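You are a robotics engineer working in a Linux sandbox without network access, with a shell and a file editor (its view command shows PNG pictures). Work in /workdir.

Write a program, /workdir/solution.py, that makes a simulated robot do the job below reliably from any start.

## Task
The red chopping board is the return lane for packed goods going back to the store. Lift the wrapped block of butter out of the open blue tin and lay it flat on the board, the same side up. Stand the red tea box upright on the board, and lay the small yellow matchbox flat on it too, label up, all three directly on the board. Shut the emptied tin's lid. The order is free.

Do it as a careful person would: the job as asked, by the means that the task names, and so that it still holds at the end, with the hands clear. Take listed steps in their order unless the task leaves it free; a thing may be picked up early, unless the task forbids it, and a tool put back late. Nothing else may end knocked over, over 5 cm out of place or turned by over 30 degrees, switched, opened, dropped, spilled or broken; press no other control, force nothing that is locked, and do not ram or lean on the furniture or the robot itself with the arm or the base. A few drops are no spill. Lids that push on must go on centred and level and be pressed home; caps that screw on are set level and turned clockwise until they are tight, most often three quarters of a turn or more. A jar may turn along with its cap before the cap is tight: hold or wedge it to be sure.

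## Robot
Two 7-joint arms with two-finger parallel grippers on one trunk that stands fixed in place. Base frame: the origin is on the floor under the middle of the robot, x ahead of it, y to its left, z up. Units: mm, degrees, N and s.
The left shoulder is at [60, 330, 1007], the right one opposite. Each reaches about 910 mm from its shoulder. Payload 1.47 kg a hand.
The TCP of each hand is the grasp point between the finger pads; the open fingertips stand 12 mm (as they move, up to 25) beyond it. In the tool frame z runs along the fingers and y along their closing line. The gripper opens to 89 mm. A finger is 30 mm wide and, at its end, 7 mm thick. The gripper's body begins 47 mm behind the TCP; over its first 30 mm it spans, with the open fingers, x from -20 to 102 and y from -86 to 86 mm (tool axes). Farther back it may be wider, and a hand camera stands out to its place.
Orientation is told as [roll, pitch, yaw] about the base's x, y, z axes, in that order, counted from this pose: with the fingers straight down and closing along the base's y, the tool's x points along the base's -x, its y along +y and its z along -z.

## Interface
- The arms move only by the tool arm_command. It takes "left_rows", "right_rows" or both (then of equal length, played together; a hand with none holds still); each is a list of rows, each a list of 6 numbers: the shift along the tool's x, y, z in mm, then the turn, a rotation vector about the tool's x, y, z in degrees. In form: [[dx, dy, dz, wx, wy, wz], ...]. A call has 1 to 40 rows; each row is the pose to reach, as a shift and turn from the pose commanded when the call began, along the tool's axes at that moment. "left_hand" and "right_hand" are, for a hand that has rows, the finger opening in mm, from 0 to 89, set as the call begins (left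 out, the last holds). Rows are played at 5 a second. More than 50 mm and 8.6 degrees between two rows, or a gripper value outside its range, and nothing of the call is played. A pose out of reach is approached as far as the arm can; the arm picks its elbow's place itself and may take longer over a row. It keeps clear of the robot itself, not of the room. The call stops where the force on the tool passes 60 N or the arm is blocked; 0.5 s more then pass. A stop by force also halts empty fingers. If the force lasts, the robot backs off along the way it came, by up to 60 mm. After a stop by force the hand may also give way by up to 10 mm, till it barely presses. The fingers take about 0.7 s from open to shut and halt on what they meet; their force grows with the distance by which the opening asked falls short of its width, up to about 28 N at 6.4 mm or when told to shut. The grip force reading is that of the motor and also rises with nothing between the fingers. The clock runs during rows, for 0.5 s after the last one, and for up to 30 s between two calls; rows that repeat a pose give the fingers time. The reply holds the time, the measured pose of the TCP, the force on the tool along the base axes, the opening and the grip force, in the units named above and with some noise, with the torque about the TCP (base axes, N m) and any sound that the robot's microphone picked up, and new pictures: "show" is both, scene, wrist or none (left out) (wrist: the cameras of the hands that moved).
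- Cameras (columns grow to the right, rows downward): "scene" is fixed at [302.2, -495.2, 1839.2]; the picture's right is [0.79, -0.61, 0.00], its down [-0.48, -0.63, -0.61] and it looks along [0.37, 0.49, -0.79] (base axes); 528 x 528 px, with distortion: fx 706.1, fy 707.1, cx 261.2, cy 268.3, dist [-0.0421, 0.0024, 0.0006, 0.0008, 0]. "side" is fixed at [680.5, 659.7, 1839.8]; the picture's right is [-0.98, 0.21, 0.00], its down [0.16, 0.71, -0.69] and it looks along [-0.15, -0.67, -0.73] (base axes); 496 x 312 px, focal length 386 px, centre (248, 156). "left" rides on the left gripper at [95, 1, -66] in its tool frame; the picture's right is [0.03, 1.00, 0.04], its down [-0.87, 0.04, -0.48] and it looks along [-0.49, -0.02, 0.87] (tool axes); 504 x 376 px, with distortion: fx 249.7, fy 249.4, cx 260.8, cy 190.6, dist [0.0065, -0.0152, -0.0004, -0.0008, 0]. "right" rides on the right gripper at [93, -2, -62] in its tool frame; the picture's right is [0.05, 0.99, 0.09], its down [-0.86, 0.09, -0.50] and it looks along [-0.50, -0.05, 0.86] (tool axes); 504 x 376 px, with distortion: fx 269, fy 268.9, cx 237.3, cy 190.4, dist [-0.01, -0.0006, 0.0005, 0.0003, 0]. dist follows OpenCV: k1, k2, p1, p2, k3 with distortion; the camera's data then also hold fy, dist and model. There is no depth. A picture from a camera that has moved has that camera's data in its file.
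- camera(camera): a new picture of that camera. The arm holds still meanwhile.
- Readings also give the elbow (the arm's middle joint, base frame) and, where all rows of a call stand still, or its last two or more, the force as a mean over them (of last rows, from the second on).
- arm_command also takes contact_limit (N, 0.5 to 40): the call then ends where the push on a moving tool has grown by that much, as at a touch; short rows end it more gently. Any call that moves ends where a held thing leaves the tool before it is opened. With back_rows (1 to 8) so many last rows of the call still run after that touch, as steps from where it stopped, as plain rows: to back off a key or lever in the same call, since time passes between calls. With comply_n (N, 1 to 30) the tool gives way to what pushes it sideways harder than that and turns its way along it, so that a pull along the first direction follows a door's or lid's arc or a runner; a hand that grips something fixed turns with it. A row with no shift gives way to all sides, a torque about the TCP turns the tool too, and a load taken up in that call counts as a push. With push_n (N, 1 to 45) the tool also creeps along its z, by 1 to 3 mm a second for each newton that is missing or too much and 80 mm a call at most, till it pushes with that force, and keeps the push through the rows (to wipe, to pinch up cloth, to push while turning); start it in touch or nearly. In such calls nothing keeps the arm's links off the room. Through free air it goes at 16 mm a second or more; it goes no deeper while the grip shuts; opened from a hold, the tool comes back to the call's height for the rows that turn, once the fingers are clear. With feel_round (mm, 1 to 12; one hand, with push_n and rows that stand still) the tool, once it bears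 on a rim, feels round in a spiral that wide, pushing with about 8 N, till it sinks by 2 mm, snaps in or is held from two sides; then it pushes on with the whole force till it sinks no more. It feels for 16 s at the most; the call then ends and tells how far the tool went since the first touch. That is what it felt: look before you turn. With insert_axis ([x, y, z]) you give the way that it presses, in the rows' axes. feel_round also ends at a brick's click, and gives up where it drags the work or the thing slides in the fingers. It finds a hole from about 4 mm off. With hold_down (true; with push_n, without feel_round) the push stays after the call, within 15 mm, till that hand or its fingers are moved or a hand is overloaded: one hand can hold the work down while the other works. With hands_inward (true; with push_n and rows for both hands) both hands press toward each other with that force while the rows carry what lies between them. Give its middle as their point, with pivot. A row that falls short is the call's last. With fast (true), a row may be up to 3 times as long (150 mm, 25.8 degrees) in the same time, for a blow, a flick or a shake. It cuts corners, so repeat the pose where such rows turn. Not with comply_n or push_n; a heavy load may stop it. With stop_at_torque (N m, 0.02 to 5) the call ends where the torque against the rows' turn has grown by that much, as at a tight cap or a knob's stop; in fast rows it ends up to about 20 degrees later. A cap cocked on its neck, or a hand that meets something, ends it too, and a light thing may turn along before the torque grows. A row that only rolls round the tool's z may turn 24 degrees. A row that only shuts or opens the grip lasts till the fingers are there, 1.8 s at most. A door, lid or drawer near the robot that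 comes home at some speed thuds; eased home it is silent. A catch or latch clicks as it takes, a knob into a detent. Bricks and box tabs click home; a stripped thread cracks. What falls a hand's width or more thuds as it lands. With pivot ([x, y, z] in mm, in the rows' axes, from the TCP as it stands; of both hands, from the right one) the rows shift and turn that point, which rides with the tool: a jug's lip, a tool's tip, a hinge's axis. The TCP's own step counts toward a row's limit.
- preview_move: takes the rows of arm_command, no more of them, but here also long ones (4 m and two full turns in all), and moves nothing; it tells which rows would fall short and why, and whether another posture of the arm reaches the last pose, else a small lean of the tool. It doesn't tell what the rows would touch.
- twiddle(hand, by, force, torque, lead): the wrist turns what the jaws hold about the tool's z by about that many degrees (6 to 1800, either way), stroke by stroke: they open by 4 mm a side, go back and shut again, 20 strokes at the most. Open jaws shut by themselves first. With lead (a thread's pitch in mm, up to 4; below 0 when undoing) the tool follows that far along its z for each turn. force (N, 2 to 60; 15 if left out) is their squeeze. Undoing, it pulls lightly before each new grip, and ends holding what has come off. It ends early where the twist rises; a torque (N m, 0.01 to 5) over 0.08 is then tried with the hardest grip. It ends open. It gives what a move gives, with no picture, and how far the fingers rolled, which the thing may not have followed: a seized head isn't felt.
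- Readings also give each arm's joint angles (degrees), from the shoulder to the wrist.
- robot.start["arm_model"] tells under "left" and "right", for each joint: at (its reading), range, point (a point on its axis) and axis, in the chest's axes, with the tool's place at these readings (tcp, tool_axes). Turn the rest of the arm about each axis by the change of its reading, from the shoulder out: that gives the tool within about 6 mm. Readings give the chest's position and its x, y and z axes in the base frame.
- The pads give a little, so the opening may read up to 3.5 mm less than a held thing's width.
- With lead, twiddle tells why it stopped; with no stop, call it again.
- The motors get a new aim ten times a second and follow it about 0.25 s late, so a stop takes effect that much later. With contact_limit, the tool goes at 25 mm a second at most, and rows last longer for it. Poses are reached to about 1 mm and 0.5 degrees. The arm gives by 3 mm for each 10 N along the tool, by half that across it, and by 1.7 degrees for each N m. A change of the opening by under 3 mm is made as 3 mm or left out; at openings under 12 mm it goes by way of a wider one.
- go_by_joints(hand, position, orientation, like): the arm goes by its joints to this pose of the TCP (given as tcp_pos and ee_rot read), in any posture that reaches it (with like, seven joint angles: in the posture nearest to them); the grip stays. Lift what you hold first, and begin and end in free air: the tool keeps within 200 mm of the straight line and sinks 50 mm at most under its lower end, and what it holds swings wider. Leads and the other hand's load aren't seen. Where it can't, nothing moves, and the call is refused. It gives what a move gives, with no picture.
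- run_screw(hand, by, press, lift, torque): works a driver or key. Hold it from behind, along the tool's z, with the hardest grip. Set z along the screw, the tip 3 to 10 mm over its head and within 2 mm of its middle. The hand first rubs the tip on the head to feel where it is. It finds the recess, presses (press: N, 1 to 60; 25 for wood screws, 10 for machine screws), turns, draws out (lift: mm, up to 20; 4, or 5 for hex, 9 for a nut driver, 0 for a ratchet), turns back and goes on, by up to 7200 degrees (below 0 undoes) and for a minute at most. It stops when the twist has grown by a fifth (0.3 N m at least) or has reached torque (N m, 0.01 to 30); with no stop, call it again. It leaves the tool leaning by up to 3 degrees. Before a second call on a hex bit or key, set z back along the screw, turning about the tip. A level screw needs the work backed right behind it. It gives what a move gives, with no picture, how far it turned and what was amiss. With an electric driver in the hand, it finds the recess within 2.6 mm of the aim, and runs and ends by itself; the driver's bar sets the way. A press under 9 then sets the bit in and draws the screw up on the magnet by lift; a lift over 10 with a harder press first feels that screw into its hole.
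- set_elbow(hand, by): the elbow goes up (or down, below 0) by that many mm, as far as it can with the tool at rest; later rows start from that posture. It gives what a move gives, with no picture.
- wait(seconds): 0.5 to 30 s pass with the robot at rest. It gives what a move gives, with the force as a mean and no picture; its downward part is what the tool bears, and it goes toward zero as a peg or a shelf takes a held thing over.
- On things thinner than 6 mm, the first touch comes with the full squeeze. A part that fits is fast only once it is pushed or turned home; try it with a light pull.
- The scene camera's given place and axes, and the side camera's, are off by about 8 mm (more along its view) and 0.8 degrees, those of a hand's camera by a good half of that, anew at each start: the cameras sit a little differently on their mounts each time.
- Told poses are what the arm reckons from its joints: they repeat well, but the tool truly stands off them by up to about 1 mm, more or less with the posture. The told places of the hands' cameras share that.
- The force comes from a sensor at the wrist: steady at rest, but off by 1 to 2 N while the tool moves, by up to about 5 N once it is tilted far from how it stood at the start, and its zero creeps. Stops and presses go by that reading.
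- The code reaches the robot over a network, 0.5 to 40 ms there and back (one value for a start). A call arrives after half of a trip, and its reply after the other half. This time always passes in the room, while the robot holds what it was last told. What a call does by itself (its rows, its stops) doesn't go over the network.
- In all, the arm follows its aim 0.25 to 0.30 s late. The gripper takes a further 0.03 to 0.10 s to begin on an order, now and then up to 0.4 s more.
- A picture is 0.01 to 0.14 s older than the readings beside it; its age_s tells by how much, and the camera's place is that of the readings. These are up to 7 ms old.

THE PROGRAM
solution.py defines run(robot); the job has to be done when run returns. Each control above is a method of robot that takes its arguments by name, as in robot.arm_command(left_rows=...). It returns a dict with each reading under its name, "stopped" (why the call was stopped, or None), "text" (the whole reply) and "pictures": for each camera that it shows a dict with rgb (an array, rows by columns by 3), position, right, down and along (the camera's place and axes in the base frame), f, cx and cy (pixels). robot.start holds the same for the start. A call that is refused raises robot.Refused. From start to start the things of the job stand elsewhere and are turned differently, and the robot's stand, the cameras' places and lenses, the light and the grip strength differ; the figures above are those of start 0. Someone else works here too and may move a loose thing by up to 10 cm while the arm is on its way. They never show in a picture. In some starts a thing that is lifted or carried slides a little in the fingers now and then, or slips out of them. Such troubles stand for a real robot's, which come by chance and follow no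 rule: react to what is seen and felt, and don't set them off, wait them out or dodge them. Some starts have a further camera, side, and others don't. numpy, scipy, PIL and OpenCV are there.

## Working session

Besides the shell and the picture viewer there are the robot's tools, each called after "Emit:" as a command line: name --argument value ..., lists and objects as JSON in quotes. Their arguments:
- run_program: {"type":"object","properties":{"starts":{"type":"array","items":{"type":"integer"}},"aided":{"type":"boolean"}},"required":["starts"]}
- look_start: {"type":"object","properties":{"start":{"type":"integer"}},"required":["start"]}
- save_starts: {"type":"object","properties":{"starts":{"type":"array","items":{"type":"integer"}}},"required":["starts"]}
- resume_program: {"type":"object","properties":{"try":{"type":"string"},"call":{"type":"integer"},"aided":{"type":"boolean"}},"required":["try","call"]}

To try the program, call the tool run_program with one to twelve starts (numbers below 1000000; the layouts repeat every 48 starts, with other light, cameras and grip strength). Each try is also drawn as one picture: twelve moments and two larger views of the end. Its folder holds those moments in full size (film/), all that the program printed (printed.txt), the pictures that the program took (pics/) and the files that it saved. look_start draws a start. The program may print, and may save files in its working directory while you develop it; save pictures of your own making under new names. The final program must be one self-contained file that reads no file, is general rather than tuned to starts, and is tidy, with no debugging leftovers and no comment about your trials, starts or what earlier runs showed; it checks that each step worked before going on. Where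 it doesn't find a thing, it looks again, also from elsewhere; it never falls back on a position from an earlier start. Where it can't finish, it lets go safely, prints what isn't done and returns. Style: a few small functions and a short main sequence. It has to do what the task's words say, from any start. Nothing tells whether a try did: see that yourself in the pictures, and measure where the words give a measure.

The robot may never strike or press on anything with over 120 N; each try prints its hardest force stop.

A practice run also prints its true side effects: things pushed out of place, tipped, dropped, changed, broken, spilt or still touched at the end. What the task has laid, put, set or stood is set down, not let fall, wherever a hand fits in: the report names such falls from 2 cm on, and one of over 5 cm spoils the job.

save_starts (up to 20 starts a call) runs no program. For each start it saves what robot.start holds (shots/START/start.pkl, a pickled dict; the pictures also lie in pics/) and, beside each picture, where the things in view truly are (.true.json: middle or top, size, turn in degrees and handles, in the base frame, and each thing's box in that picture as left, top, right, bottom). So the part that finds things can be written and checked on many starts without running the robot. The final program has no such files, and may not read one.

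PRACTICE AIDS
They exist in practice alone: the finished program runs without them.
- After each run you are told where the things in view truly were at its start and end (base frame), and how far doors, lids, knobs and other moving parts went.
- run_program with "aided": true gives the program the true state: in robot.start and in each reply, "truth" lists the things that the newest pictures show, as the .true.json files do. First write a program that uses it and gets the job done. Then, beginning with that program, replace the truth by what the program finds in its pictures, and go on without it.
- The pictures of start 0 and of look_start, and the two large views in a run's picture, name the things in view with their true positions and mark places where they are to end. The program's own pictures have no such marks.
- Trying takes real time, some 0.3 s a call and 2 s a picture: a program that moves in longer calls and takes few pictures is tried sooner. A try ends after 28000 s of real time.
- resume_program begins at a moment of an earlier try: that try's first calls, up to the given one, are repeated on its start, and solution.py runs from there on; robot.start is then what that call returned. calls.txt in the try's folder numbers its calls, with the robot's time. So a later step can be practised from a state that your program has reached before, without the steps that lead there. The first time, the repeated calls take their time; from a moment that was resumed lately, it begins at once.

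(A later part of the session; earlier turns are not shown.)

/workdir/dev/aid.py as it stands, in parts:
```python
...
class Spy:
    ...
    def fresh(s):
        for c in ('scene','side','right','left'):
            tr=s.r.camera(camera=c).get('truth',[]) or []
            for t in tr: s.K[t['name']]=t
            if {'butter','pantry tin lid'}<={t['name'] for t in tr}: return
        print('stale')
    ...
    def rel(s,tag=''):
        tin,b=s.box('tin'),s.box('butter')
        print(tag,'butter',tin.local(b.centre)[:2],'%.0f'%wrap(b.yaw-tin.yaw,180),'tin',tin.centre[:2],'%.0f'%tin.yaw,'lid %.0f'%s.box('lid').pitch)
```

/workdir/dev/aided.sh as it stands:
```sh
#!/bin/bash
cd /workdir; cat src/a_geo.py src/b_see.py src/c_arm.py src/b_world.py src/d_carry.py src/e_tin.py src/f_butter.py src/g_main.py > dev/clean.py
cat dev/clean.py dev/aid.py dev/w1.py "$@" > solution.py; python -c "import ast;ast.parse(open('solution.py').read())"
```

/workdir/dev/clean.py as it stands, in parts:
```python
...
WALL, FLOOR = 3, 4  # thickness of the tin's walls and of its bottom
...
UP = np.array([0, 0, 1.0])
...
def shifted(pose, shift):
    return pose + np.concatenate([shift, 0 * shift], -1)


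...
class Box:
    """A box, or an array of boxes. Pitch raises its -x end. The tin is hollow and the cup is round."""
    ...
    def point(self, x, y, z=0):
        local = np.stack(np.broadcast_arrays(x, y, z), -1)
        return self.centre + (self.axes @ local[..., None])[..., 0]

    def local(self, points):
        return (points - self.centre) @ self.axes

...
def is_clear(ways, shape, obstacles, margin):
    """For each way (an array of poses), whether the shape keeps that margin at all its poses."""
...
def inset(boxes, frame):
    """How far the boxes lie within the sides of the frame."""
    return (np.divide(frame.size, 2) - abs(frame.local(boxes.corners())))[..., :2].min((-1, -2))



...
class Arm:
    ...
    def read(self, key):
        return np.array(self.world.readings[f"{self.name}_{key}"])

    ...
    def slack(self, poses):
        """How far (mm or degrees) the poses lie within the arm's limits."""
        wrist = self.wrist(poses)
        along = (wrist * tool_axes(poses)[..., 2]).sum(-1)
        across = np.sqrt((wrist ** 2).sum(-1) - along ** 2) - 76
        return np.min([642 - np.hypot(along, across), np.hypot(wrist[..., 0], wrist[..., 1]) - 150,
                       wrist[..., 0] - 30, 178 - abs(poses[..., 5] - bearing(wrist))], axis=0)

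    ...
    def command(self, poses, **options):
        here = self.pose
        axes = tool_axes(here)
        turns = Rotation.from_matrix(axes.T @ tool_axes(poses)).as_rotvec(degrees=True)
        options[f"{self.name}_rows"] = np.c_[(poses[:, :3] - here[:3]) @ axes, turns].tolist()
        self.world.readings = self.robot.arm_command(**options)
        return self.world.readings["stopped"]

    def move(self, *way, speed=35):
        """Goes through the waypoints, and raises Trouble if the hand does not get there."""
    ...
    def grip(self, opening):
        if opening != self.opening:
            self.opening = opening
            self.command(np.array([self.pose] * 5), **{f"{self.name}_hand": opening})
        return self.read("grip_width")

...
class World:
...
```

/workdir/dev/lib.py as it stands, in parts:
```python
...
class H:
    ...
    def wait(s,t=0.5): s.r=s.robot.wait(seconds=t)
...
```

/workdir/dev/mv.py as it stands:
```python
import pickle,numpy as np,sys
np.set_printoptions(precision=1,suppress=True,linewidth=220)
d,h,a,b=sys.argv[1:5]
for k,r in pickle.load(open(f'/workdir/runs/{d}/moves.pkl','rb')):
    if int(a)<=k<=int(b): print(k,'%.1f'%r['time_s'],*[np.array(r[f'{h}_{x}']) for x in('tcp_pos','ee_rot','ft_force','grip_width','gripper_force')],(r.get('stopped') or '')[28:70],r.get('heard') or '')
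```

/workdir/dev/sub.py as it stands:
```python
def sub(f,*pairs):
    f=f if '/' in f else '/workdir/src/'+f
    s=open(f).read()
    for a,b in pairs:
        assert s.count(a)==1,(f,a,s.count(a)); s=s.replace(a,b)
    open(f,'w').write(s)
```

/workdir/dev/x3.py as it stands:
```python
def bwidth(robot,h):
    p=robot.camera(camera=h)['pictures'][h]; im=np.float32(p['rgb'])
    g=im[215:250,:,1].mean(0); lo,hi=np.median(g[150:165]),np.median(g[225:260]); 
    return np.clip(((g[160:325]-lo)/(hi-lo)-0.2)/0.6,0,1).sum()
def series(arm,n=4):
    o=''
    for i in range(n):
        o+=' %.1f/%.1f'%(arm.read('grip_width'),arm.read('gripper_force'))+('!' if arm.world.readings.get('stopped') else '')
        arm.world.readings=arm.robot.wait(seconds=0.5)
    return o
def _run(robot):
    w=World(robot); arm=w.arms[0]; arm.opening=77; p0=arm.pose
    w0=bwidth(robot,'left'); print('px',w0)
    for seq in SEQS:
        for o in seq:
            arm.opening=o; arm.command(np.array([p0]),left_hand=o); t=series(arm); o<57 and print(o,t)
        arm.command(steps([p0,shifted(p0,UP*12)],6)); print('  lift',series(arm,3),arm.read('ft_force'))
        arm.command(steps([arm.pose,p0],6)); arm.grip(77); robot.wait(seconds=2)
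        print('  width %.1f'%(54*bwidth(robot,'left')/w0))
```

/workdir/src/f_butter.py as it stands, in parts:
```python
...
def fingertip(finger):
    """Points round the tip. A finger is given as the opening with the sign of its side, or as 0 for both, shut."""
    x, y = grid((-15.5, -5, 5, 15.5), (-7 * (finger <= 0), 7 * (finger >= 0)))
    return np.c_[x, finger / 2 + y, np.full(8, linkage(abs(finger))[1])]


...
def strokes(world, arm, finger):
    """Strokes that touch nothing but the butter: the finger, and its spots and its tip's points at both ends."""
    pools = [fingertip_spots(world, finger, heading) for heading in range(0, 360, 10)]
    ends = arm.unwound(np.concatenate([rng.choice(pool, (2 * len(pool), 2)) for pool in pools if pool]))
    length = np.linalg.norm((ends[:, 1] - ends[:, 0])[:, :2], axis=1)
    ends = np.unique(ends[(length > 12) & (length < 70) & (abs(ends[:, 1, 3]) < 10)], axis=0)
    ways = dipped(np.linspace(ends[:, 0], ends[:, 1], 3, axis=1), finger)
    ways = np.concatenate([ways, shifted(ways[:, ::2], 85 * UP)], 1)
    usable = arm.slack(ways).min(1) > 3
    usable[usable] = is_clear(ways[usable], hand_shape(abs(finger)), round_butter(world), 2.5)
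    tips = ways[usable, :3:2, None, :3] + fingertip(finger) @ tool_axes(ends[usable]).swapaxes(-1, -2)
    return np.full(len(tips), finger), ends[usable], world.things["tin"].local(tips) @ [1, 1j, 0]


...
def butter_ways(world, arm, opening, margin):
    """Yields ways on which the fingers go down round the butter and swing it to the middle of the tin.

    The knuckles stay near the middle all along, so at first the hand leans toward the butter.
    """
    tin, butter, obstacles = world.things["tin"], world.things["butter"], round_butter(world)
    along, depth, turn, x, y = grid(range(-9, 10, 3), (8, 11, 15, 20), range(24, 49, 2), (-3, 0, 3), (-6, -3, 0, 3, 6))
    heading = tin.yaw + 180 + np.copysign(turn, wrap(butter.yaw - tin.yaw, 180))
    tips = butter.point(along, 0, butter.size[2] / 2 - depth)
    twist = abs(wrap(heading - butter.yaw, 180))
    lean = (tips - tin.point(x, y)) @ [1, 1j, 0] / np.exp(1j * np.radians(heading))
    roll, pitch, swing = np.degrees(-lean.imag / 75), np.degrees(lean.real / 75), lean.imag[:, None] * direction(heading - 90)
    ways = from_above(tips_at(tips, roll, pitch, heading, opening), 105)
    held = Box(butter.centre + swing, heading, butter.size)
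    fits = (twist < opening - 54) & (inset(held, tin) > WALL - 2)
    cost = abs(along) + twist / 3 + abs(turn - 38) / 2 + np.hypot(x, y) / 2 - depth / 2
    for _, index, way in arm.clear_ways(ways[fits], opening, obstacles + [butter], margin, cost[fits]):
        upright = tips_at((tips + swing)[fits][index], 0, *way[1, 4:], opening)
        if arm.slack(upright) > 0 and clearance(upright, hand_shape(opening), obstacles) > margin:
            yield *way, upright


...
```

Emit:
resume_program --try "042_start35" --call 181

```text
start 35: the program ran to its end; ended at 711 s after 253 calls; force stops 0; side effects: biscuit tin was pushed out of place; picture: runs/045_start35/film.png
truly, at the start (base frame, mm): butter middle [737.0, -137.0, 925.0], turned -102.0 degrees; chopping board middle [761.0, 165.0, 909.0], turned -167.0 degrees; tea box middle [500.0, 221.0, 963.0], turned 108.0 degrees; matchbox middle [504.0, 380.0, 911.0], turned -29.0 degrees; pantry tin lid middle [829.0, -131.0, 1070.0], turned to 97.7 degrees (shut 0.0, open 105.0); matchbox tray middle [504.0, 380.0, 908.0], slid to 0.0 (shut 0.0, open 38.0)
truly, at the end (base frame, mm): butter middle [603.0, 22.0, 921.0], turned -167.0 degrees; chopping board middle [762.0, 165.0, 909.0], turned -167.0 degrees; tea box middle [713.0, 279.0, 975.0], turned -167.0 degrees; matchbox middle [728.0, 145.0, 923.0], turned -107.0 degrees; pantry tin lid middle [718.0, -147.0, 1070.0], turned to 97.9 degrees (shut 0.0, open 105.0); pantry tin middle [641.0, -153.0, 953.0], turned -85.0 degrees; matchbox tray middle [728.0, 145.0, 920.0], slid to 0.1 (shut 0.0, open 38.0); glass bowl middle [977.0, 39.0, 954.0], turned -104.0 degrees; mate cup middle [556.0, 462.0, 950.0], turned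 127.0 degrees
truly, parts that move: pantry tin lid turns from 0 (shut) to 105 (open) degrees: 97.7 at the start, 97.7 to 97.9 on the way, 97.9 at the end; matchbox tray slides from 0 (shut) to 38 (open) mm: 0 at the start, 0 to 0.1 on the way, 0.1 at the end
px 132.19386
52.5  52.5/2.2 52.2/2.2 52.2/2.6 52.2/1.7
52.5  52.9/2.1 52.9/1.8 52.9/2.3 52.9/2.1
52.5  52.2/2.7 52.2/2.4 52.2/2.1 52.2/2.1
52.5  52.9/1.4 52.9/2.1 52.9/1.8 52.9/2.0
52.5  52.5/1.6 52.2/2.2 52.2/2.5 52.2/1.8
52.5  52.9/1.6 52.9/1.2 52.9/1.3 52.9/1.9
  lift  52.9/2.3! 52.9/1.4 52.9/1.1 [-0.4  0.   0.4]
  width 54.2
52.5  52.9/1.5 52.9/1.5 52.9/1.5 52.9/1.3
52.5  54.8/0.1! 52.5/1.7 52.5/1.7 52.5/1.5
52.5  52.9/1.1 52.9/1.2 52.9/1.4 52.9/1.5
52.5  54.4/0.1! 52.2/1.3 52.2/0.8 52.2/1.5
52.5  52.5/1.1 52.5/1.0 52.5/0.9 52.5/0.9
52.5  52.9/1.2 52.9/1.2 52.9/1.3 52.9/1.4
  lift  52.9/0.6 52.5/1.3 52.9/0.0 [0.1 0.6 0.4]
  width 52.7
52  51.1/1.5 51.4/1.6 51.4/1.6 51.4/1.9
52  51.4/1.8 51.4/1.8 51.4/1.4 51.4/1.7
52  52.2/1.5 52.2/0.8 52.2/1.5 52.2/1.5
52  51.1/1.9 51.1/2.2 51.1/1.7 51.1/2.1
52  52.5/1.0! 52.5/1.1 52.5/0.7 52.5/0.8
52  50.0/17.5 52.5/0.3 52.5/1.2 52.5/1.1
  lift  52.9/1.9! 52.5/0.9 52.5/1.3 [-0.2 -0.2  0.8]
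  width 52.6
52  52.2/1.7 52.2/0.7 52.2/0.9 52.2/0.8
52  51.1/1.4 51.1/1.1 51.1/1.5 51.4/1.3
52  51.1/2.7 51.1/2.2 51.1/2.3 51.1/1.6
52  53.6/0.1! 51.1/1.4 51.1/1.5 51.1/1.1
52  54.0/0.0! 51.4/1.9 51.4/1.5 51.4/1.2
52  52.2/0.7 52.2/0.8 52.2/0.9 52.2/0.8
  lift  52.2/1.1! 51.4/0.6 51.4/0.9 [-0.2  0.   1.1]
  width 52.5
t=711 calls 253
```

```bash
cd /workdir && cat > dev/x4.py <<'E'
def one(arm,o,poses):
    t=arm.world.readings['time_s']; arm.opening=o; arm.command(np.array(poses),**{arm.name+'_hand':o})
    s='%.1fs %.1f/%.1f'%(arm.world.readings['time_s']-t,arm.read('grip_width'),arm.read('gripper_force'))+('!' if arm.world.readings.get('stopped') else '')
    for _ in range(2):
        arm.world.readings=arm.robot.wait(seconds=0.5); s+='>%.1f/%.1f'%(arm.read('grip_width'),arm.read('gripper_force'))
    return s
def _run(robot):
    w=World(robot); arm=w.arms[0]; arm.opening=77; p0=arm.pose; r=w.arms[1]
    print('free'); 
    for i in range(8): print('  ',one(r,58,[r.pose]),' | ',one(r,52,[r.pose]))
    w0=bwidth(robot,'left')
    print('moving')
    for i in range(14): one(arm,58,[p0]); print('  ',one(arm,52.5,[shifted(p0,UP*1.5)]))
    arm.grip(77); robot.wait(seconds=2); print('  width %.1f'%(54*bwidth(robot,'left')/w0))
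    print('still')
    for i in range(14): one(arm,58,[p0]); print('  ',one(arm,52.5,[arm.pose]))
    arm.grip(77); robot.wait(seconds=2); print('  width %.1f'%(54*bwidth(robot,'left')/w0))
E
dev/aided.sh dev/x3.py dev/x4.py
```

```text
(no output)
```

Emit:
resume_program --try "042_start35" --call 181

```text
start 35: the program ran to its end; ended at 682 s after 223 calls; force stops 0; side effects: biscuit tin was pushed out of place; picture: runs/046_start35/film.png
truly, at the start (base frame, mm): butter middle [737.0, -137.0, 925.0], turned -102.0 degrees; chopping board middle [761.0, 165.0, 909.0], turned -167.0 degrees; tea box middle [500.0, 221.0, 963.0], turned 108.0 degrees; matchbox middle [504.0, 380.0, 911.0], turned -29.0 degrees; pantry tin lid middle [829.0, -131.0, 1070.0], turned to 97.7 degrees (shut 0.0, open 105.0); matchbox tray middle [504.0, 380.0, 908.0], slid to 0.0 (shut 0.0, open 38.0)
truly, at the end (base frame, mm): butter middle [606.0, 23.0, 921.0], turned -168.0 degrees; chopping board middle [762.0, 165.0, 909.0], turned -167.0 degrees; tea box middle [713.0, 279.0, 975.0], turned -167.0 degrees; matchbox middle [728.0, 145.0, 923.0], turned -107.0 degrees; pantry tin lid middle [718.0, -147.0, 1070.0], turned to 97.9 degrees (shut 0.0, open 105.0); pantry tin middle [641.0, -153.0, 953.0], turned -85.0 degrees; matchbox tray middle [728.0, 145.0, 920.0], slid to 0.1 (shut 0.0, open 38.0); glass bowl middle [977.0, 39.0, 954.0], turned -104.0 degrees; mate cup middle [556.0, 462.0, 950.0], turned 127.0 degrees
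truly, parts that move: pantry tin lid turns from 0 (shut) to 105 (open) degrees: 97.7 at the start, 97.7 to 97.9 on the way, 97.9 at the end; matchbox tray slides from 0 (shut) to 38 (open) mm: 0 at the start, 0 to 0.1 on the way, 0.1 at the end
free
   1.2s 58.1/0.0>58.1/0.1>58.1/0.0  |  1.2s 52.2/0.1>52.2/0.0>52.2/0.1
   0.9s 58.1/0.0>58.1/0.1>58.1/0.0  |  1.0s 52.2/0.1>52.2/0.0>52.2/0.1
   0.9s 58.1/0.1>58.1/0.0>58.1/0.0  |  1.0s 52.2/0.0>52.2/0.1>52.2/0.0
   0.9s 58.1/0.1>58.1/0.1>58.1/0.0  |  1.0s 52.2/0.1>52.2/0.1>52.2/0.0
   1.0s 58.1/0.1>58.1/0.0>58.1/0.0  |  0.9s 52.2/0.1>52.2/0.1>52.2/0.1
   1.0s 58.1/0.0>58.1/0.0>58.1/0.0  |  0.9s 52.2/0.1>52.2/0.0>52.2/0.1
   0.9s 58.1/0.0>58.1/0.1>58.1/0.0  |  1.0s 52.2/0.3>52.2/0.0>52.2/0.1
   0.9s 58.1/0.1>58.1/0.1>58.1/0.0  |  1.0s 52.2/0.1>52.2/0.1>52.2/0.1
moving
   1.3s 52.5/2.4>52.2/1.6>52.2/2.2
   1.3s 52.9/1.0>52.9/1.8>52.9/1.5
   1.3s 52.2/1.6>52.2/1.9>52.2/2.2
   1.3s 52.9/1.2>52.9/1.0>52.9/2.1
   1.3s 52.2/2.2>52.2/1.9>52.2/1.9
   1.4s 52.5/1.1>52.5/1.5>52.5/1.6
   1.3s 52.2/2.8>52.2/1.5>52.2/1.9
   1.3s 52.5/1.2>52.5/1.4>52.5/1.7
   0.7s 52.2/2.4>52.2/2.4>52.2/2.4
   1.3s 52.2/2.4>52.2/1.9>52.2/2.4
   1.3s 52.9/1.4>52.5/1.8>52.5/1.3
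   1.3s 52.2/2.1>52.2/1.7>52.2/2.4
   1.3s 52.5/1.8>52.5/1.4>52.5/1.8
   1.5s 52.2/2.0>52.2/1.9>52.2/2.3
  width 53.1
still
   0.9s 52.9/2.1>52.9/1.5>52.9/1.5
   1.5s 54.4/0.1!>52.2/1.5>52.5/1.3
   0.9s 52.5/0.9>52.5/0.9>52.9/0.7
   1.2s 52.2/1.9>52.2/1.7>52.2/1.2
   1.4s 54.4/0.2!>52.2/1.6>52.2/1.6
   0.9s 52.5/1.1>52.9/1.5>52.9/1.3
   1.4s 54.4/0.0!>52.2/1.4>52.2/2.0
   1.5s 52.9/0.1!>52.9/0.7>52.9/0.7
   1.5s 52.9/0.8!>52.9/1.1>52.9/1.5
   1.1s 51.1/1.7>51.1/2.3>51.1/2.0
   0.9s 52.5/0.5>52.5/0.5>52.5/0.4
   1.2s 51.1/1.7>51.1/1.8>51.1/1.8
   1.0s 52.9/0.9>52.9/0.9>52.9/0.7
   1.4s 52.9/0.7!>52.9/0.3>52.9/0.8
  width 52.7
t=682 calls 223
```

```bash
cd /workdir && cat > dev/x5.py <<'E'
def _run(robot):
    w=World(robot); arm=w.arms[0]; arm.opening=77; p0=arm.pose; r=w.arms[1]
    w0=bwidth(robot,'left')
    for o in (51,50,49):
        print('moving',o)
        for i in range(10): one(arm,58,[p0]); print('  ',one(arm,o,[shifted(p0,UP*1.5)]))
        arm.grip(77); robot.wait(seconds=2); print('  width %.1f'%(54*bwidth(robot,'left')/w0))
E
dev/aided.sh dev/x3.py dev/x4.py dev/x5.py
```

```text
(no output)
```

Emit:
resume_program --try "042_start35" --call 181

```text
start 35: the program ran to its end; ended at 658 s after 190 calls; force stops 0; side effects: butter broken; biscuit tin was pushed out of place; picture: runs/047_start35/film.png
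truly, at the start (base frame, mm): butter middle [737.0, -137.0, 925.0], turned -102.0 degrees; chopping board middle [761.0, 165.0, 909.0], turned -167.0 degrees; tea box middle [500.0, 221.0, 963.0], turned 108.0 degrees; matchbox middle [504.0, 380.0, 911.0], turned -29.0 degrees; pantry tin lid middle [829.0, -131.0, 1070.0], turned to 97.7 degrees (shut 0.0, open 105.0); matchbox tray middle [504.0, 380.0, 908.0], slid to 0.0 (shut 0.0, open 38.0)
truly, at the end (base frame, mm): butter middle [610.0, 23.0, 921.0], turned -168.0 degrees; chopping board middle [762.0, 165.0, 909.0], turned -167.0 degrees; tea box middle [713.0, 279.0, 975.0], turned -167.0 degrees; matchbox middle [728.0, 145.0, 923.0], turned -107.0 degrees; pantry tin lid middle [718.0, -147.0, 1070.0], turned to 97.9 degrees (shut 0.0, open 105.0); pantry tin middle [641.0, -153.0, 953.0], turned -85.0 degrees; matchbox tray middle [728.0, 145.0, 920.0], slid to 0.1 (shut 0.0, open 38.0); glass bowl middle [977.0, 39.0, 954.0], turned -104.0 degrees; mate cup middle [556.0, 462.0, 950.0], turned 127.0 degrees
truly, parts that move: pantry tin lid turns from 0 (shut) to 105 (open) degrees: 97.7 at the start, 97.7 to 97.9 on the way, 97.9 at the end; matchbox tray slides from 0 (shut) to 38 (open) mm: 0 at the start, 0 to 0.1 on the way, 0.1 at the end
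moving 51
   1.3s 50.3/5.8>50.3/5.3>50.3/5.6
   1.3s 51.4/3.3>51.4/3.2>51.4/3.4
   1.3s 51.4/2.7>51.4/2.3>51.4/2.7
   1.5s 51.4/2.7>51.4/3.3>51.4/2.7
   1.2s 51.4/2.9!>51.4/2.8>51.4/3.2
   0.7s 51.4/2.7>51.4/2.9>51.4/3.1
   1.3s 51.4/3.0>51.4/3.4>51.4/3.4
   2.1s 51.4/3.1>51.4/2.7>51.4/2.7
   2.1s 51.4/3.0>51.4/2.7>51.4/1.8
   2.3s 51.4/2.7!>51.4/3.0>51.4/3.5
  width 53.5
moving 50
   1.3s 50.7/3.9>50.7/3.9>50.7/4.1
   1.3s 51.4/0.0>49.6/2.0>49.6/2.1
   1.2s 50.0/1.7!>50.0/1.0>50.0/1.0
   1.4s 49.6/1.9>49.6/1.8>49.6/1.6
   0.7s 50.0/1.7>50.0/1.2>50.0/1.3
   1.2s 49.6/1.5!>49.6/2.3>49.6/2.1
   1.3s 50.0/1.7>50.0/1.4>50.0/1.1
   1.3s 46.6/18.0>50.7/0.2>50.7/0.9
   1.3s 50.0/1.2>50.0/1.3>50.0/1.3
   1.3s 49.2/2.2>49.2/2.5>49.2/1.9
  width 50.8
moving 49
   2.1s 48.1/3.7>48.1/3.8>48.1/3.5
   1.3s 48.8/2.9>48.5/3.5>48.5/3.1
   1.3s 49.2/2.7>49.2/2.1>49.2/1.4
   1.3s 48.8/2.6>48.8/2.0>48.8/2.4
   0.8s 49.6/2.0>49.6/1.4>49.6/1.8
   1.4s 49.2/1.5>49.2/2.0>49.2/1.7
   1.3s 49.2/2.6>49.2/3.4>49.2/2.6
   0.7s 48.8/3.0>48.8/3.4>48.8/3.6
   0.7s 49.6/2.8>49.2/1.4>49.2/1.5
   1.5s 51.4/0.0!>49.2/1.8>49.2/2.2
  width 49.9
t=658 calls 190
```

```bash
cd /workdir && cat > dev/x5.py <<'E'
def _run(robot):
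    w=World(robot); arm=w.arms[0]; arm.opening=77; p0=arm.pose; r=w.arms[1]
    w0=bwidth(robot,'left')
    for o in (50,49):
        print('short',o)
        for i in range(10): one(arm,66,[shifted(p0,UP*4)]); print('  ',one(arm,o,[p0]))
        arm.grip(77); robot.wait(seconds=2); print('  width %.1f'%(54*bwidth(robot,'left')/w0))
    print('long')
    for i in range(10): one(arm,66,[p0]); print('  ',one(arm,o,[arm.pose]*15))
E
dev/aided.sh dev/x3.py dev/x4.py dev/x5.py
```

```text
(no output)
```

Emit:
resume_program --try "042_start35" --call 181

```text
start 35: the program ran to its end; ended at 670 s after 187 calls; force stops 0; side effects: butter broken; biscuit tin was pushed out of place; butter is still touched; picture: runs/048_start35/film.png
truly, at the start (base frame, mm): butter middle [737.0, -137.0, 925.0], turned -102.0 degrees; chopping board middle [761.0, 165.0, 909.0], turned -167.0 degrees; tea box middle [500.0, 221.0, 963.0], turned 108.0 degrees; matchbox middle [504.0, 380.0, 911.0], turned -29.0 degrees; pantry tin lid middle [829.0, -131.0, 1070.0], turned to 97.7 degrees (shut 0.0, open 105.0); matchbox tray middle [504.0, 380.0, 908.0], slid to 0.0 (shut 0.0, open 38.0)
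truly, at the end (base frame, mm): butter middle [603.0, 22.0, 921.0], turned -168.0 degrees; chopping board middle [762.0, 165.0, 909.0], turned -167.0 degrees; tea box middle [713.0, 279.0, 975.0], turned -167.0 degrees; matchbox middle [728.0, 145.0, 923.0], turned -107.0 degrees; pantry tin lid middle [718.0, -147.0, 1070.0], turned to 97.9 degrees (shut 0.0, open 105.0); pantry tin middle [641.0, -153.0, 953.0], turned -85.0 degrees; matchbox tray middle [728.0, 145.0, 920.0], slid to 0.1 (shut 0.0, open 38.0); glass bowl middle [977.0, 39.0, 954.0], turned -104.0 degrees; mate cup middle [556.0, 462.0, 950.0], turned 127.0 degrees
truly, parts that move: pantry tin lid turns from 0 (shut) to 105 (open) degrees: 97.7 at the start, 97.7 to 97.9 on the way, 97.9 at the end; matchbox tray slides from 0 (shut) to 38 (open) mm: 0 at the start, 0 to 0.1 on the way, 0.1 at the end
short 50
   1.3s 49.2/23.5>52.2/5.7>49.6/1.8
   1.6s 50.3/1.9!>50.3/1.4>50.0/1.8
   1.3s 50.0/3.2>49.6/2.2>49.6/3.0
   0.7s 50.7/3.0>50.3/1.9>50.3/2.1
   1.3s 49.6/2.2>49.6/2.5>49.6/2.2
   1.3s 50.3/1.8>50.3/1.4>50.3/2.3
   1.3s 50.0/2.9>50.0/2.6>50.0/2.7
   1.3s 50.3/1.8!>50.3/1.2>50.3/1.7
   1.4s 50.0/2.3>49.6/2.7>49.6/1.8
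   0.7s 50.7/2.9>50.3/1.5>50.3/1.3
  width 51.4
short 49
   1.3s 49.2/4.2>49.2/4.7>49.2/4.3
   1.3s 52.9/0.2>49.6/1.2>49.6/1.7
   0.7s 48.8/4.2>48.8/3.1>48.8/3.0
   1.4s 49.2/2.8>49.2/1.9>49.2/1.9
   1.3s 48.8/2.8>48.5/3.3>48.8/3.3
   0.7s 49.6/3.4>49.2/2.2>49.2/1.9
   1.3s 52.5/0.0>49.2/1.3>49.2/0.8
   0.7s 48.8/4.1>48.5/3.5>48.5/3.6
   1.3s 49.2/1.7>49.2/2.3>49.2/2.1
   1.3s 49.2/2.5>48.8/2.3>48.8/1.7
  width 50.8
long
   3.8s 49.6/1.6>49.6/1.9>49.6/1.3
   3.9s 48.8/2.6>48.8/2.7>48.8/2.0
   4.2s 49.2/1.7>49.2/1.6>49.2/1.8
   3.9s 48.8/1.8>48.8/2.3>48.8/2.4
   3.7s 49.2/1.3>49.2/1.4>49.2/1.7
   3.8s 48.8/2.1>48.8/2.3>48.8/1.9
   3.7s 49.6/0.8>49.6/1.6>49.6/1.3
   1.5s 51.1/0.0!>48.8/2.1>48.8/1.9
   3.7s 49.2/1.9>49.2/1.2>49.2/1.8
   3.8s 48.5/1.6>48.5/2.4>48.5/1.9
t=670 calls 187
```

```bash
cd /workdir && grep "pick_up\|grasp_b\|clear_h" runs/042_start{2,31}/trace.txt;  python dev/mv.py 042_start2 left 210 240 | cut -c1-150; python dev/mv.py 042_start31 left 40 52 | cut -c1-150;  python dev/mv.py 042_start31 right 26 52 | cut -c1-150
```

```text
runs/042_start2/trace.txt:pick_up tea box t=90 call 30
runs/042_start2/trace.txt:pick_up matchbox t=119 call 45
runs/042_start2/trace.txt:grasp_butter left t=608 call 213
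runs/042_start2/trace.txt:pick_up butter t=643 call 231
runs/042_start2/trace.txt:clear_hands t=709 call 263
runs/042_start31/trace.txt:pick_up tea box t=86 call 32
runs/042_start31/trace.txt:pick_up matchbox t=116 call 47
runs/042_start31/trace.txt:clear_hands t=126 call 52
runs/042_start31/trace.txt:clear_hands t=188 call 80
runs/042_start31/trace.txt:pick_up matchbox t=243 call 104
runs/042_start31/trace.txt:clear_hands t=723 call 273
runs/042_start31/trace.txt:grasp_butter right t=1073 call 401
210 603.0 [595.  353.1 945.6] [ -9.8  -4.1 -10.2] [ 0.   0.2 -0.1] 70.0 0.1  
211 604.2 [595.9 362.  946.5] [ 0.  -3.8 -9.6] [-0.2  0.1 -0.2] 70.0 0.1  
212 605.9 [596.  361.8 946.5] [ 0.  -3.8 -9.7] [ 0.1 -0.4 -0.2] 55.9 0.8  
213 607.6 [596.  361.9 946.7] [ 0.  -3.8 -9.7] [0.1 0.7 0.1] 54.0 4.7  
214 609.8 [ 595.9  362.4 1061.7] [ 0.  -3.8 -9.6] [ 0.3  0.3 -3. ] 54.0 4.6  
215 614.5 [380.1 474.7 975.2] [  0.1  -3.7 -12.6] [ 0.1  0.1 -2.8] 54.0 4.5  
216 616.8 [379.8 473.8 942.3] [  0.1  -3.7 -12.2] [ 0.   0.4 -3.1] 53.5 6.5 : the force on the tool changed by as much 
217 617.7 [379.9 473.8 942. ] [  0.1  -3.7 -12.2] [ 0.2  0.6 -2.9] 53.5 6.8 : the force on the tool changed by as much 
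218 619.5 [380.  473.8 942. ] [  0.1  -3.7 -12.2] [ 0.1  0.4 -0.2] 76.3 0.0  
219 621.2 [ 375.   475.2 1016.8] [  0.2  -3.7 -12.2] [ 0.1  0.3 -0.6] 76.3 0.1  
220 623.0 [ 374.9  475.4 1017. ] [  0.   -3.9 -12.2] [ 0.1  0.1 -0.5] 88.3 0.0  
222 629.0 [ 361.3  476.5 1013.2] [   0.2   11.1 -155. ] [ 0.1  0.3 -0.3] 88.3 0.0  
223 631.0 [ 358.3  479.  1014.1] [ -0.2  14.9 168.1] [ 0.2  0.1 -0.5] 88.3 0.1  
225 632.1 [ 358.3  478.9 1012.9] [ -0.2  14.9 168.1] [ 0.2  0.2 -0.3] 88.3 0.0  
226 633.9 [ 358.4  478.8 1013.3] [ -0.1  15.1 167.8] [ 0.1  0.2 -0.1] 76.3 0.1  
227 637.8 [378.5 475.  933.9] [ -0.1  15.1 167.8] [ 0.1  0.2 -0.4] 76.3 0.1  
229 639.9 [378.2 474.8 934.2] [  0.1  15.  168.2] [ 0.1  0.1 -0.1] 55.6 0.1  
230 641.5 [378.2 474.8 934.3] [  0.1  15.  168.1] [0.1 0.1 0.4] 53.5 7.4  
231 642.8 [378.7 474.5 979.8] [  0.1  15.  168.1] [ 0.1  0.1 -3.3] 53.5 7.4  
232 645.7 [491.1 572.9 978.3] [   0.    15.1 -132.3] [-0.1  0.5 -3.2] 53.5 7.4  
233 648.0 [490.8 571.7 945.8] [   0.    15.1 -132.4] [ 0.1  0.1 -3.2] 53.5 7.2 : the force on the tool changed by as much 
234 648.9 [491.2 572.  945.7] [   0.    15.1 -132.4] [ 0.2  0.2 -2.8] 53.5 7.5 : the force on the tool changed by as much 
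235 650.6 [491.2 572.  945.7] [   0.    15.1 -131.9] [ 0.2  0.4 -0.3] 76.3 0.0  
236 652.2 [ 478.4  558.2 1018.3] [   0.    15.1 -131.8] [-0.1  0.  -0.8] 76.3 0.0  
237 653.9 [ 478.6  557.9 1017.9] [   0.    15.1 -131.9] [ 0.2 -0.1 -0.6] 88.3 0.0  
239 657.1 [ 543.8  336.2 1085.9] [  -0.5   33.8 -148.3] [ 0.5  0.2 -0.6] 88.3 0.0  
41 104.8 [ 429.2  349.8 1241.7] [ -0.1  44.8 164.8] [-0.2  0.   0.4] 88.7 0.0  
42 106.8 [ 429.2  349.8 1241.7] [ -0.1  44.8 164.8] [-0.2 -0.1  0.4] 88.7 0.1  
43 110.6 [ 429.2  349.8 1241.7] [ -0.1  44.8 164.8] [-0.3  0.2  0.5] 88.7 0.0  
45 112.6 [ 429.2  349.8 1241.7] [ -0.1  44.8 164.8] [-0.2  0.1  0.4] 88.7 0.1  
46 114.2 [ 429.2  349.8 1241.7] [ -0.1  44.8 164.8] [-0.3  0.1  0.5] 88.7 0.1  
47 115.5 [ 429.2  349.8 1241.7] [ -0.1  44.8 164.8] [-0.4  0.   0.5] 88.7 0.1  
48 118.2 [ 429.2  349.8 1241.7] [ -0.1  44.8 164.8] [-0.2  0.   0.4] 88.7 0.0 d): the held thing left the tool; the comm 
49 119.9 [ 429.2  349.8 1241.7] [ -0.1  44.8 164.8] [-0.3  0.   0.4] 88.7 0.0  
50 121.6 [ 429.3  349.8 1241.7] [ -0.1  44.8 164.8] [-0.2  0.   0.5] 88.7 0.0  
51 124.2 [ 429.2  349.8 1241.6] [ -0.1  44.8 164.8] [-0.5 -0.1  0.2] 88.7 0.0  
52 126.1 [ 429.2  349.9 1241.7] [ -0.1  44.8 164.8] [-0.5 -0.1  0.2] 88.7 0.0  
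26 77.0 [ 357.9 -450.2 1006.1] [ -0.2  29.9 108.2] [-0.1  0.1  0.5] 88.7 0.1  
28 79.5 [ 358.3 -449.1 1006.4] [  0.   29.9 108.4] [-0.2  0.1  0.2] 70.7 0.0  
29 81.0 [ 358.3 -449.  1006.6] [  0.   29.9 108.4] [-0.1  0.   0.9] 68.9 3.6  
30 82.5 [ 358.3 -449.  1006.6] [  0.   29.9 108.4] [0.1 0.1 0.9] 68.9 3.2  
31 84.3 [ 358.3 -448.9 1006.7] [  0.   29.9 108.4] [-0.1  0.1  0.6] 68.3 5.4  
32 85.6 [ 358.1 -449.1 1051.1] [  0.   29.9 108.4] [-0.3  0.  -0.4] 68.3 5.1  
33 90.9 [ 754.1 -365.3 1050.2] [ -0.2  29.9 122.1] [-0.3  0.3 -0.7] 68.3 4.7  
34 93.2 [ 754.8 -364.4 1018.3] [ -0.3  30.  122.5] [-0.3  0.   0.6] 68.3 4.7 ): the force on the tool changed by as muc 
35 94.2 [ 754.9 -364.3 1018.1] [ -0.3  30.  122.5] [-0.2  0.   0.5] 68.3 4.4 ): the force on the tool changed by as muc 
36 95.9 [ 754.9 -364.3 1018.1] [ -0.3  30.  122.5] [-0.3  0.   0.3] 88.7 0.2  
37 97.6 [ 734.4 -333.2 1082.6] [ -0.3  30.  122.6] [-0.2 -0.2  0.2] 88.7 0.0  
39 103.9 [ 524.5 -179.7 1004. ] [   0.1   15.  -170.5] [-0.2  0.3  0.3] 88.7 0.1  
41 104.8 [ 524.4 -176.6 1003.3] [   0.1   15.  -170.1] [-0.1  0.1  0.4] 88.7 0.0  
42 106.8 [ 524.4 -176.6 1003.2] [   0.1   15.  -170.1] [-0.2 -0.1  0.5] 60.0 0.0  
43 110.6 [ 541.6 -173.6  929.5] [  -0.4   14.9 -170.2] [-0.5 -0.3  0.6] 60.0 0.0  
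45 112.6 [ 541.7 -173.9  929.5] [  -0.4   14.9 -170.3] [-0.1 -0.2  0.4] 38.8 0.0  
46 114.2 [ 541.7 -174.   929.5] [  -0.4   14.9 -170.3] [-0.2  0.   0.3] 38.1 5.7  
47 115.5 [ 541.5 -173.8  974.3] [  -0.5   14.9 -170.3] [-0.4  0.1  0.2] 38.1 5.6  
48 118.2 [ 597.  -331.6  975.4] [ -0.2  14.9 175.7] [-0.5  0.1  0.2] 34.9 0.1 d): the held thing left the tool; the comm 
49 119.9 [ 597.  -331.7  975.3] [ -0.2  14.9 175.7] [-0.2  0.4  0.2] 49.6 0.1  
50 121.6 [ 597.  -331.2 1064.1] [ -0.2  14.9 175.7] [-0.1 -0.2  0.2] 49.6 0.0  
51 124.2 [ 430.3 -350.  1240.7] [  -0.2   44.9 -165.4] [-0.3  0.5  0.5] 49.6 0.1  
52 126.1 [ 430.5 -349.8 1240.5] [  -0.2   44.9 -165.4] [-0.4  0.2  0.5] 88.7 0.1  
```

```bash
cd /workdir && grep -n -A3 -B3 "   grasp" runs/042_start11/trace.txt | head -60; cat > dev/x5.py <<'E'
def _run(robot):
    w=World(robot); arm=w.arms[1]; arm.opening=76; ims=[]
    def shot():
        ims.append(np.array(robot.camera(camera='right')['pictures']['right']['rgb'])[...,::-1]); robot.rel(); print(arm.pose,arm.read('ft_force'),arm.read('wrist_torque')*100,arm.read('grip_width'),arm.read('gripper_force'),robot.K['butter']['tilt'])
    robot.fresh(); shot(); p=arm.pose; q=np.array([667.9,-216.3,949,0,6.6,p[5]])
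    for t in (0.5,1):
        arm.move(p+(q-p)*t,speed=4); shot()
    arm.grip(56); shot()
    cv2.imwrite('m.png',np.vstack([np.hstack(ims[:2]),np.hstack(ims[2:])]))
E
dev/aided.sh dev/x5.py
```

```text
113-push_butter right t=698 call 257
114-   see tin #45 s1.19 moved 3 err [ 0.8 -0.2  0.7] -0.9 lid 102/101
115-   see butter #45 s1.15 moved 12 err [0.3 0.  0.7] 0.0 rel [ 10.7 -14.5] 58
116:   grasp m3.0 o76 [ -17.8    6.6 -138. ] left 0.6
117-   grip butter 52 57.5 24.4
118-grasp_butter right t=727 call 268
119-clear_hands t=741 call 274
--
129-   cup [680.1 407.2 944.2] 2.18
130-   see tin #54 s1.18 moved 7 err [ 0.6 -0.6  0.7] -0.4 lid 104/103
131-   see butter #54 s0.92 moved 66 err [1.  0.2 0.7] -0.6 rel [  9.3 -14.5] 56
132:   grasp m3.0 o76 [ -11.3    0.2 -140. ] left 0.4
133-   grip butter 52 61.2 23.6
134-clear_hands t=809 call 303
135-   see tin #59 s1.15 moved 7 err [ 7.8 -4.5  0.7] -0.3 lid 97/103 BAD
--
147-drag_tin right t=856 call 326
148-   see tin #64 s1.20 moved 3 err [1.1 0.4 0.7] -0.8 lid 104/103
149-   see butter #64 s1.22 moved 2 err [0.8 0.5 0.7] -0.8 rel [  5.9 -11.2] 55
150:   grasp m3.0 o76 [  -9.5    2.1 -140. ] left 19.5
151-clear_hands t=886 call 337
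152-   see tin #69 s1.17 moved 6 err [ 6.2 -2.   0.7] -0.6 lid 98/103
153-   see board #70 s0.98 moved 1 err [-1.9  3.3  0.7] 0.5
--
161-   cup [680.9 407.7 944.2] 2.13
162-   see tin #73 s1.18 moved 6 err [1.1 0.2 0.7] -0.7 lid 104/103
163-   see butter #73 s0.93 moved 62 err [0.8 0.5 0.7] -1.0 rel [  5.9 -11. ] 54
164:   grasp m3.0 o70 [  -8.6    5.2 -138. ] left 0.7
165-   grip butter 52 58.4 23.2
166-grasp_butter right t=940 call 360
167-clear_hands t=954 call 366
--
177-   cup [679.2 406.2 944.2] 2.16
178-   see tin #82 s1.18 moved 6 err [ 1.1 -0.4  0.7] -0.6 lid 104/103
179-   see butter #82 s0.93 moved 58 err [1.6 0.1 0.7] -0.4 rel [  3.2 -10.3] 52
180:   grasp m4.5 o76 [  -7.7    2.9 -142. ] left 0.9
181-   grip butter 52 59.2 24.1
182-clear_hands t=1021 call 395
183-   see tin #87 s1.18 moved 4 err [ 6.2 -3.9  0.7] -0.2 lid 95/103
```

Emit:
resume_program --try "042_start11" --call 265 --aided true

```text
start 11: the program ran to its end; ended at 726 s after 8 calls; force stops 0; side effects: biscuit tin was pushed out of place; butter is still touched; butter was dragged, not carried; picture: runs/049_start11/film.png
truly, at the start (base frame, mm): butter middle [717.0, -239.0, 918.0], turned -110.0 degrees; chopping board middle [818.0, 81.0, 902.0], turned 173.0 degrees; tea box middle [573.0, 65.0, 956.0], turned 86.0 degrees; matchbox middle [562.0, 355.0, 904.0], turned -165.0 degrees; pantry tin lid middle [797.0, -248.0, 1064.0], turned to 87.4 degrees (shut 0.0, open 105.0)
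truly, at the end (base frame, mm): butter middle [671.0, -222.0, 918.0], turned -136.0 degrees; chopping board middle [819.0, 81.0, 902.0], turned 173.0 degrees; tea box middle [802.0, 202.0, 968.0], turned 163.0 degrees; matchbox middle [775.0, 71.0, 916.0], turned 159.0 degrees; pantry tin lid middle [743.0, -225.0, 1062.0], turned to 101.3 degrees (shut 0.0, open 105.0); pantry tin middle [665.0, -207.0, 946.0], turned -103.0 degrees; thermos flask middle [948.0, -295.0, 1034.0], turned -135.0 degrees; matchbox tray middle [775.0, 71.0, 914.0], slid to 0.0 (shut 0.0, open 38.0); biscuit pack middle [659.0, -250.0, 605.0], turned -101.0 degrees; glass bowl middle [1010.0, -68.0, 947.0], turned -110.0 degrees; straw tin middle [1055.0, -256.0, 996.0], turned -150.0 degrees; mate cup middle [683.0, 408.0, 944.0], turned -136.0 degrees; bag tub middle [698.0, -300.0, 586.0], turned -91.0 degrees; storage jar middle [1027.0, -436.0, 960.0], turned -115.0 degrees
truly, parts that move: pantry tin lid turns from 0 (shut) to 105 (open) degrees: 87.4 at the start, 87.4 to 101.3 on the way, 101.3 at the end; matchbox tray slides from 0 (shut) to 38 (open) mm: 0 at the start, 0 to 0 on the way, 0 at the end; gas cooker oven knob turns from 0 (shut) to 210 (open) degrees: -0 at the start, -0 to -0 on the way, -0 at the end; gas cooker small ring knob turns from 0 (shut) to 160 (open) degrees: -0 at the start, -0 to -0 on the way, -0 at the end; gas cooker third ring knob turns from 0 (shut) to 160 (open) degrees: -0 at the start, -0 to -0 on the way, -0 at the end
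 butter [ 11.  -14.9] 57 tin [ 669.8 -217. ] -13 lid 101
[ 674.4 -230.4  944.8  -17.9    6.7 -152.1] [-1.8 -0.5 -0.3] [  7. -25.   7.] 75.6 0.1 0
 butter [ 11.  -14.9] 57 tin [ 669.8 -217. ] -13 lid 101
[ 671.1 -222.8  946.8   -8.8    6.4 -151.8] [-1.2 -0.3  0.3] [  7. -18.   2.] 75.6 0.1 0
 butter [ 10.7 -13.9] 57 tin [ 667.8 -214. ] -13 lid 101
[ 668.6 -217.1  952.9   -0.3    6.6 -152.5] [-1.7 -1.   5.1] [-18. -24.  -5.] 76.4 1.4 0
 butter [  9.8 -14.1] 57 tin [ 664.8 -206. ] -13 lid 101
[ 669.4 -216.8  956.3   -0.7    6.  -152.6] [-1.1 -0.5  9.7] [-30. -36.   0.] 56.8 5.4 0
t=726 calls 7
```

View /workdir/runs/049_start11/m.png

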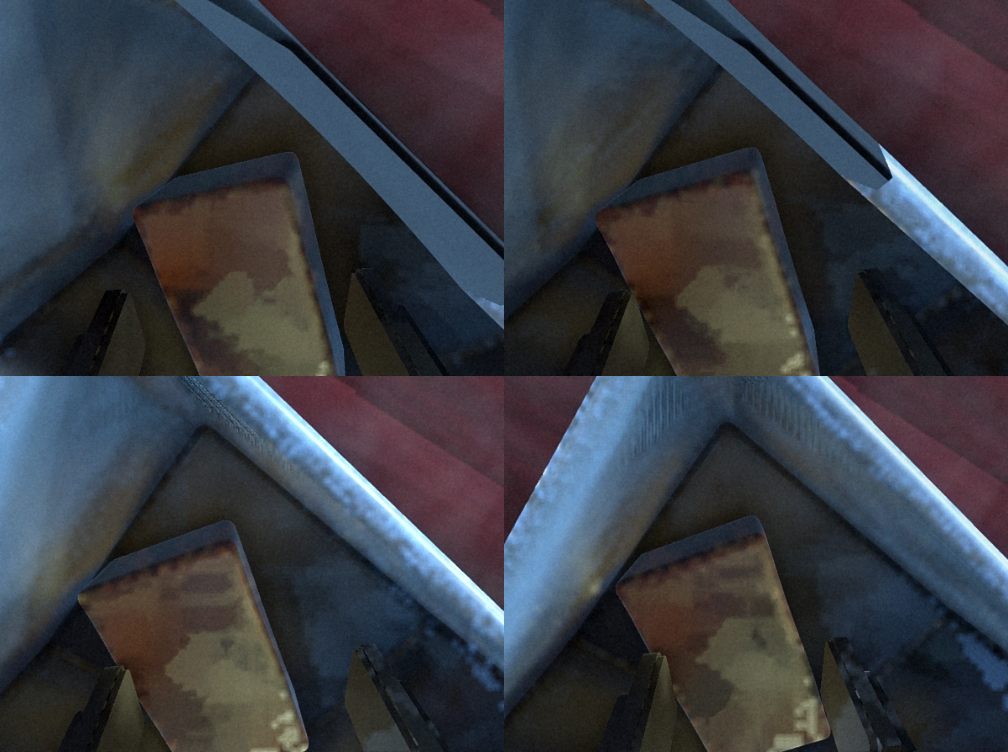

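```bash
cd /workdir && cat dev/t8.py dev/t9.py; python - <<'E'
import sys; sys.path.insert(0,'dev')
from sub import sub
sub('f_butter.py',('(8, 11, 15, 20)','(9, 12, 15, 19, 24)'),
('''    fits = (twist < opening - 54) & (inset(held, tin) > WALL - 2)''','''    fits = (twist < opening - 54) & (inset(held, tin) > WALL - 2) & (depth > 4 + abs(lean.imag) * opening / 150)'''),
('''    usable = arm.slack(ways).min(1) > 3
''','''    tin, usable = world.things["tin"], arm.slack(ways).min(1) > 3
    if finger:  # the other one stays outside the tin, or above the butter
        usable &= is_clear(ways, fingertip(-finger), [Box(tin.point(0, 0, -58), tin.yaw, tin.size)], 0)
'''),('world.things["tin"].local(tips) @','tin.local(tips) @'))
E
dev/aided.sh; cd dev; time python t8.py
```

```text
# map of the places where the butter can be grasped
exec(open('/workdir/dev/off.py').read())
w=mkworld(int(sys.argv[1])); del w.things['tea box']; arm=tin_arm(w); pull_tin(w,arm); tin=w.things['tin']; w.things['lid']=lid_box(tin,100)
def go(psi):
    rows=[]
    for u in (-16,-8,0,8,16):
        r=''
        for v in range(-28,29,4):
            c=(u+1j*v)*np.exp(1j*np.radians(psi)); b=w.things['butter']=Box(tin.point(c.real,c.imag,-28),tin.yaw+psi,SIZES['butter'])
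            if inset(b,tin)<2: r+=' '; continue
            r+=next((ch for ch,m in(('#',4.5),('+',3)) for o in(70,66,76,82) for _ in butter_ways(w,arm,o,m)),'.')
        rows.append(r)
    return '%4d '%psi+'|'.join(rows)
with mp.Pool(2) as pool:
    for o in pool.imap(go,[4,8,12,16,24,38,50,56,60,64,68,-8,-16,-38,-56,-64]): print(o,flush=True)
# push plans from random places, with a fixed stroke library and a differing 'true' model
exec(open('/workdir/dev/off.py').read())
w=mkworld(11); del w.things['tea box']; arm=tin_arm(w); pull_tin(w,arm); tin=w.things['tin']; w.things['lid']=lid_box(tin,100)
t=time.time(); F,E,T=map(np.concatenate,zip(*(strokes(w,arm,f) for f in (0,46,-46)))); print([(F==f).sum() for f in (0,46,-46)],time.time()-t)
TRUE=dict(f=float(sys.argv[1]),w=0.4,g=float(sys.argv[2])); PLAN=dict(M)
def go(p):
    p=np.array([p[0],p[1],np.radians(p[2])]); out=[]; t=time.time()
    for k in range(9):
        out.append('(%.0f,%.0f,%.0f)'%(p[0],p[1],wrap(np.degrees(p[2]),180)))
        if awkwardness(p)<0.97: break
        M.update(PLAN); i,sh=plan_push(p,T); M.update(TRUE); p=roll_out(p[None],T[i][None])[0,round(sh*16)-1]; out.append('s' if F[i] else 'o')
    return '%d '%k+''.join(out)+' %.0fs'%(time.time()-t)
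with mp.Pool(2) as pool:
    for o in pool.imap(go,[(12,17,80),(8,-15,-78),(20,0,90),(20,20,90),(15,-10,85),(20,12,75),(20,-12,75),(-20,0,90),(-20,20,90),(-20,-15,78),(0,0,90),(0,20,90),(0,0,0),(10,20,0),(-10,-20,0),(8,-20,5)]): print(o,flush=True)Traceback (most recent call last):
  File "/workdir/dev/t8.py", line 3, in <module>
    w=mkworld(int(sys.argv[1])); del w.things['tea box']; arm=tin_arm(w); pull_tin(w,arm); tin=w.things['tin']; w.things['lid']=lid_box(tin,100)
                  ~~~~~~~~^^^
IndexError: list index out of range

real	0m0.416s
user	0m0.319s
sys	0m0.058s
```

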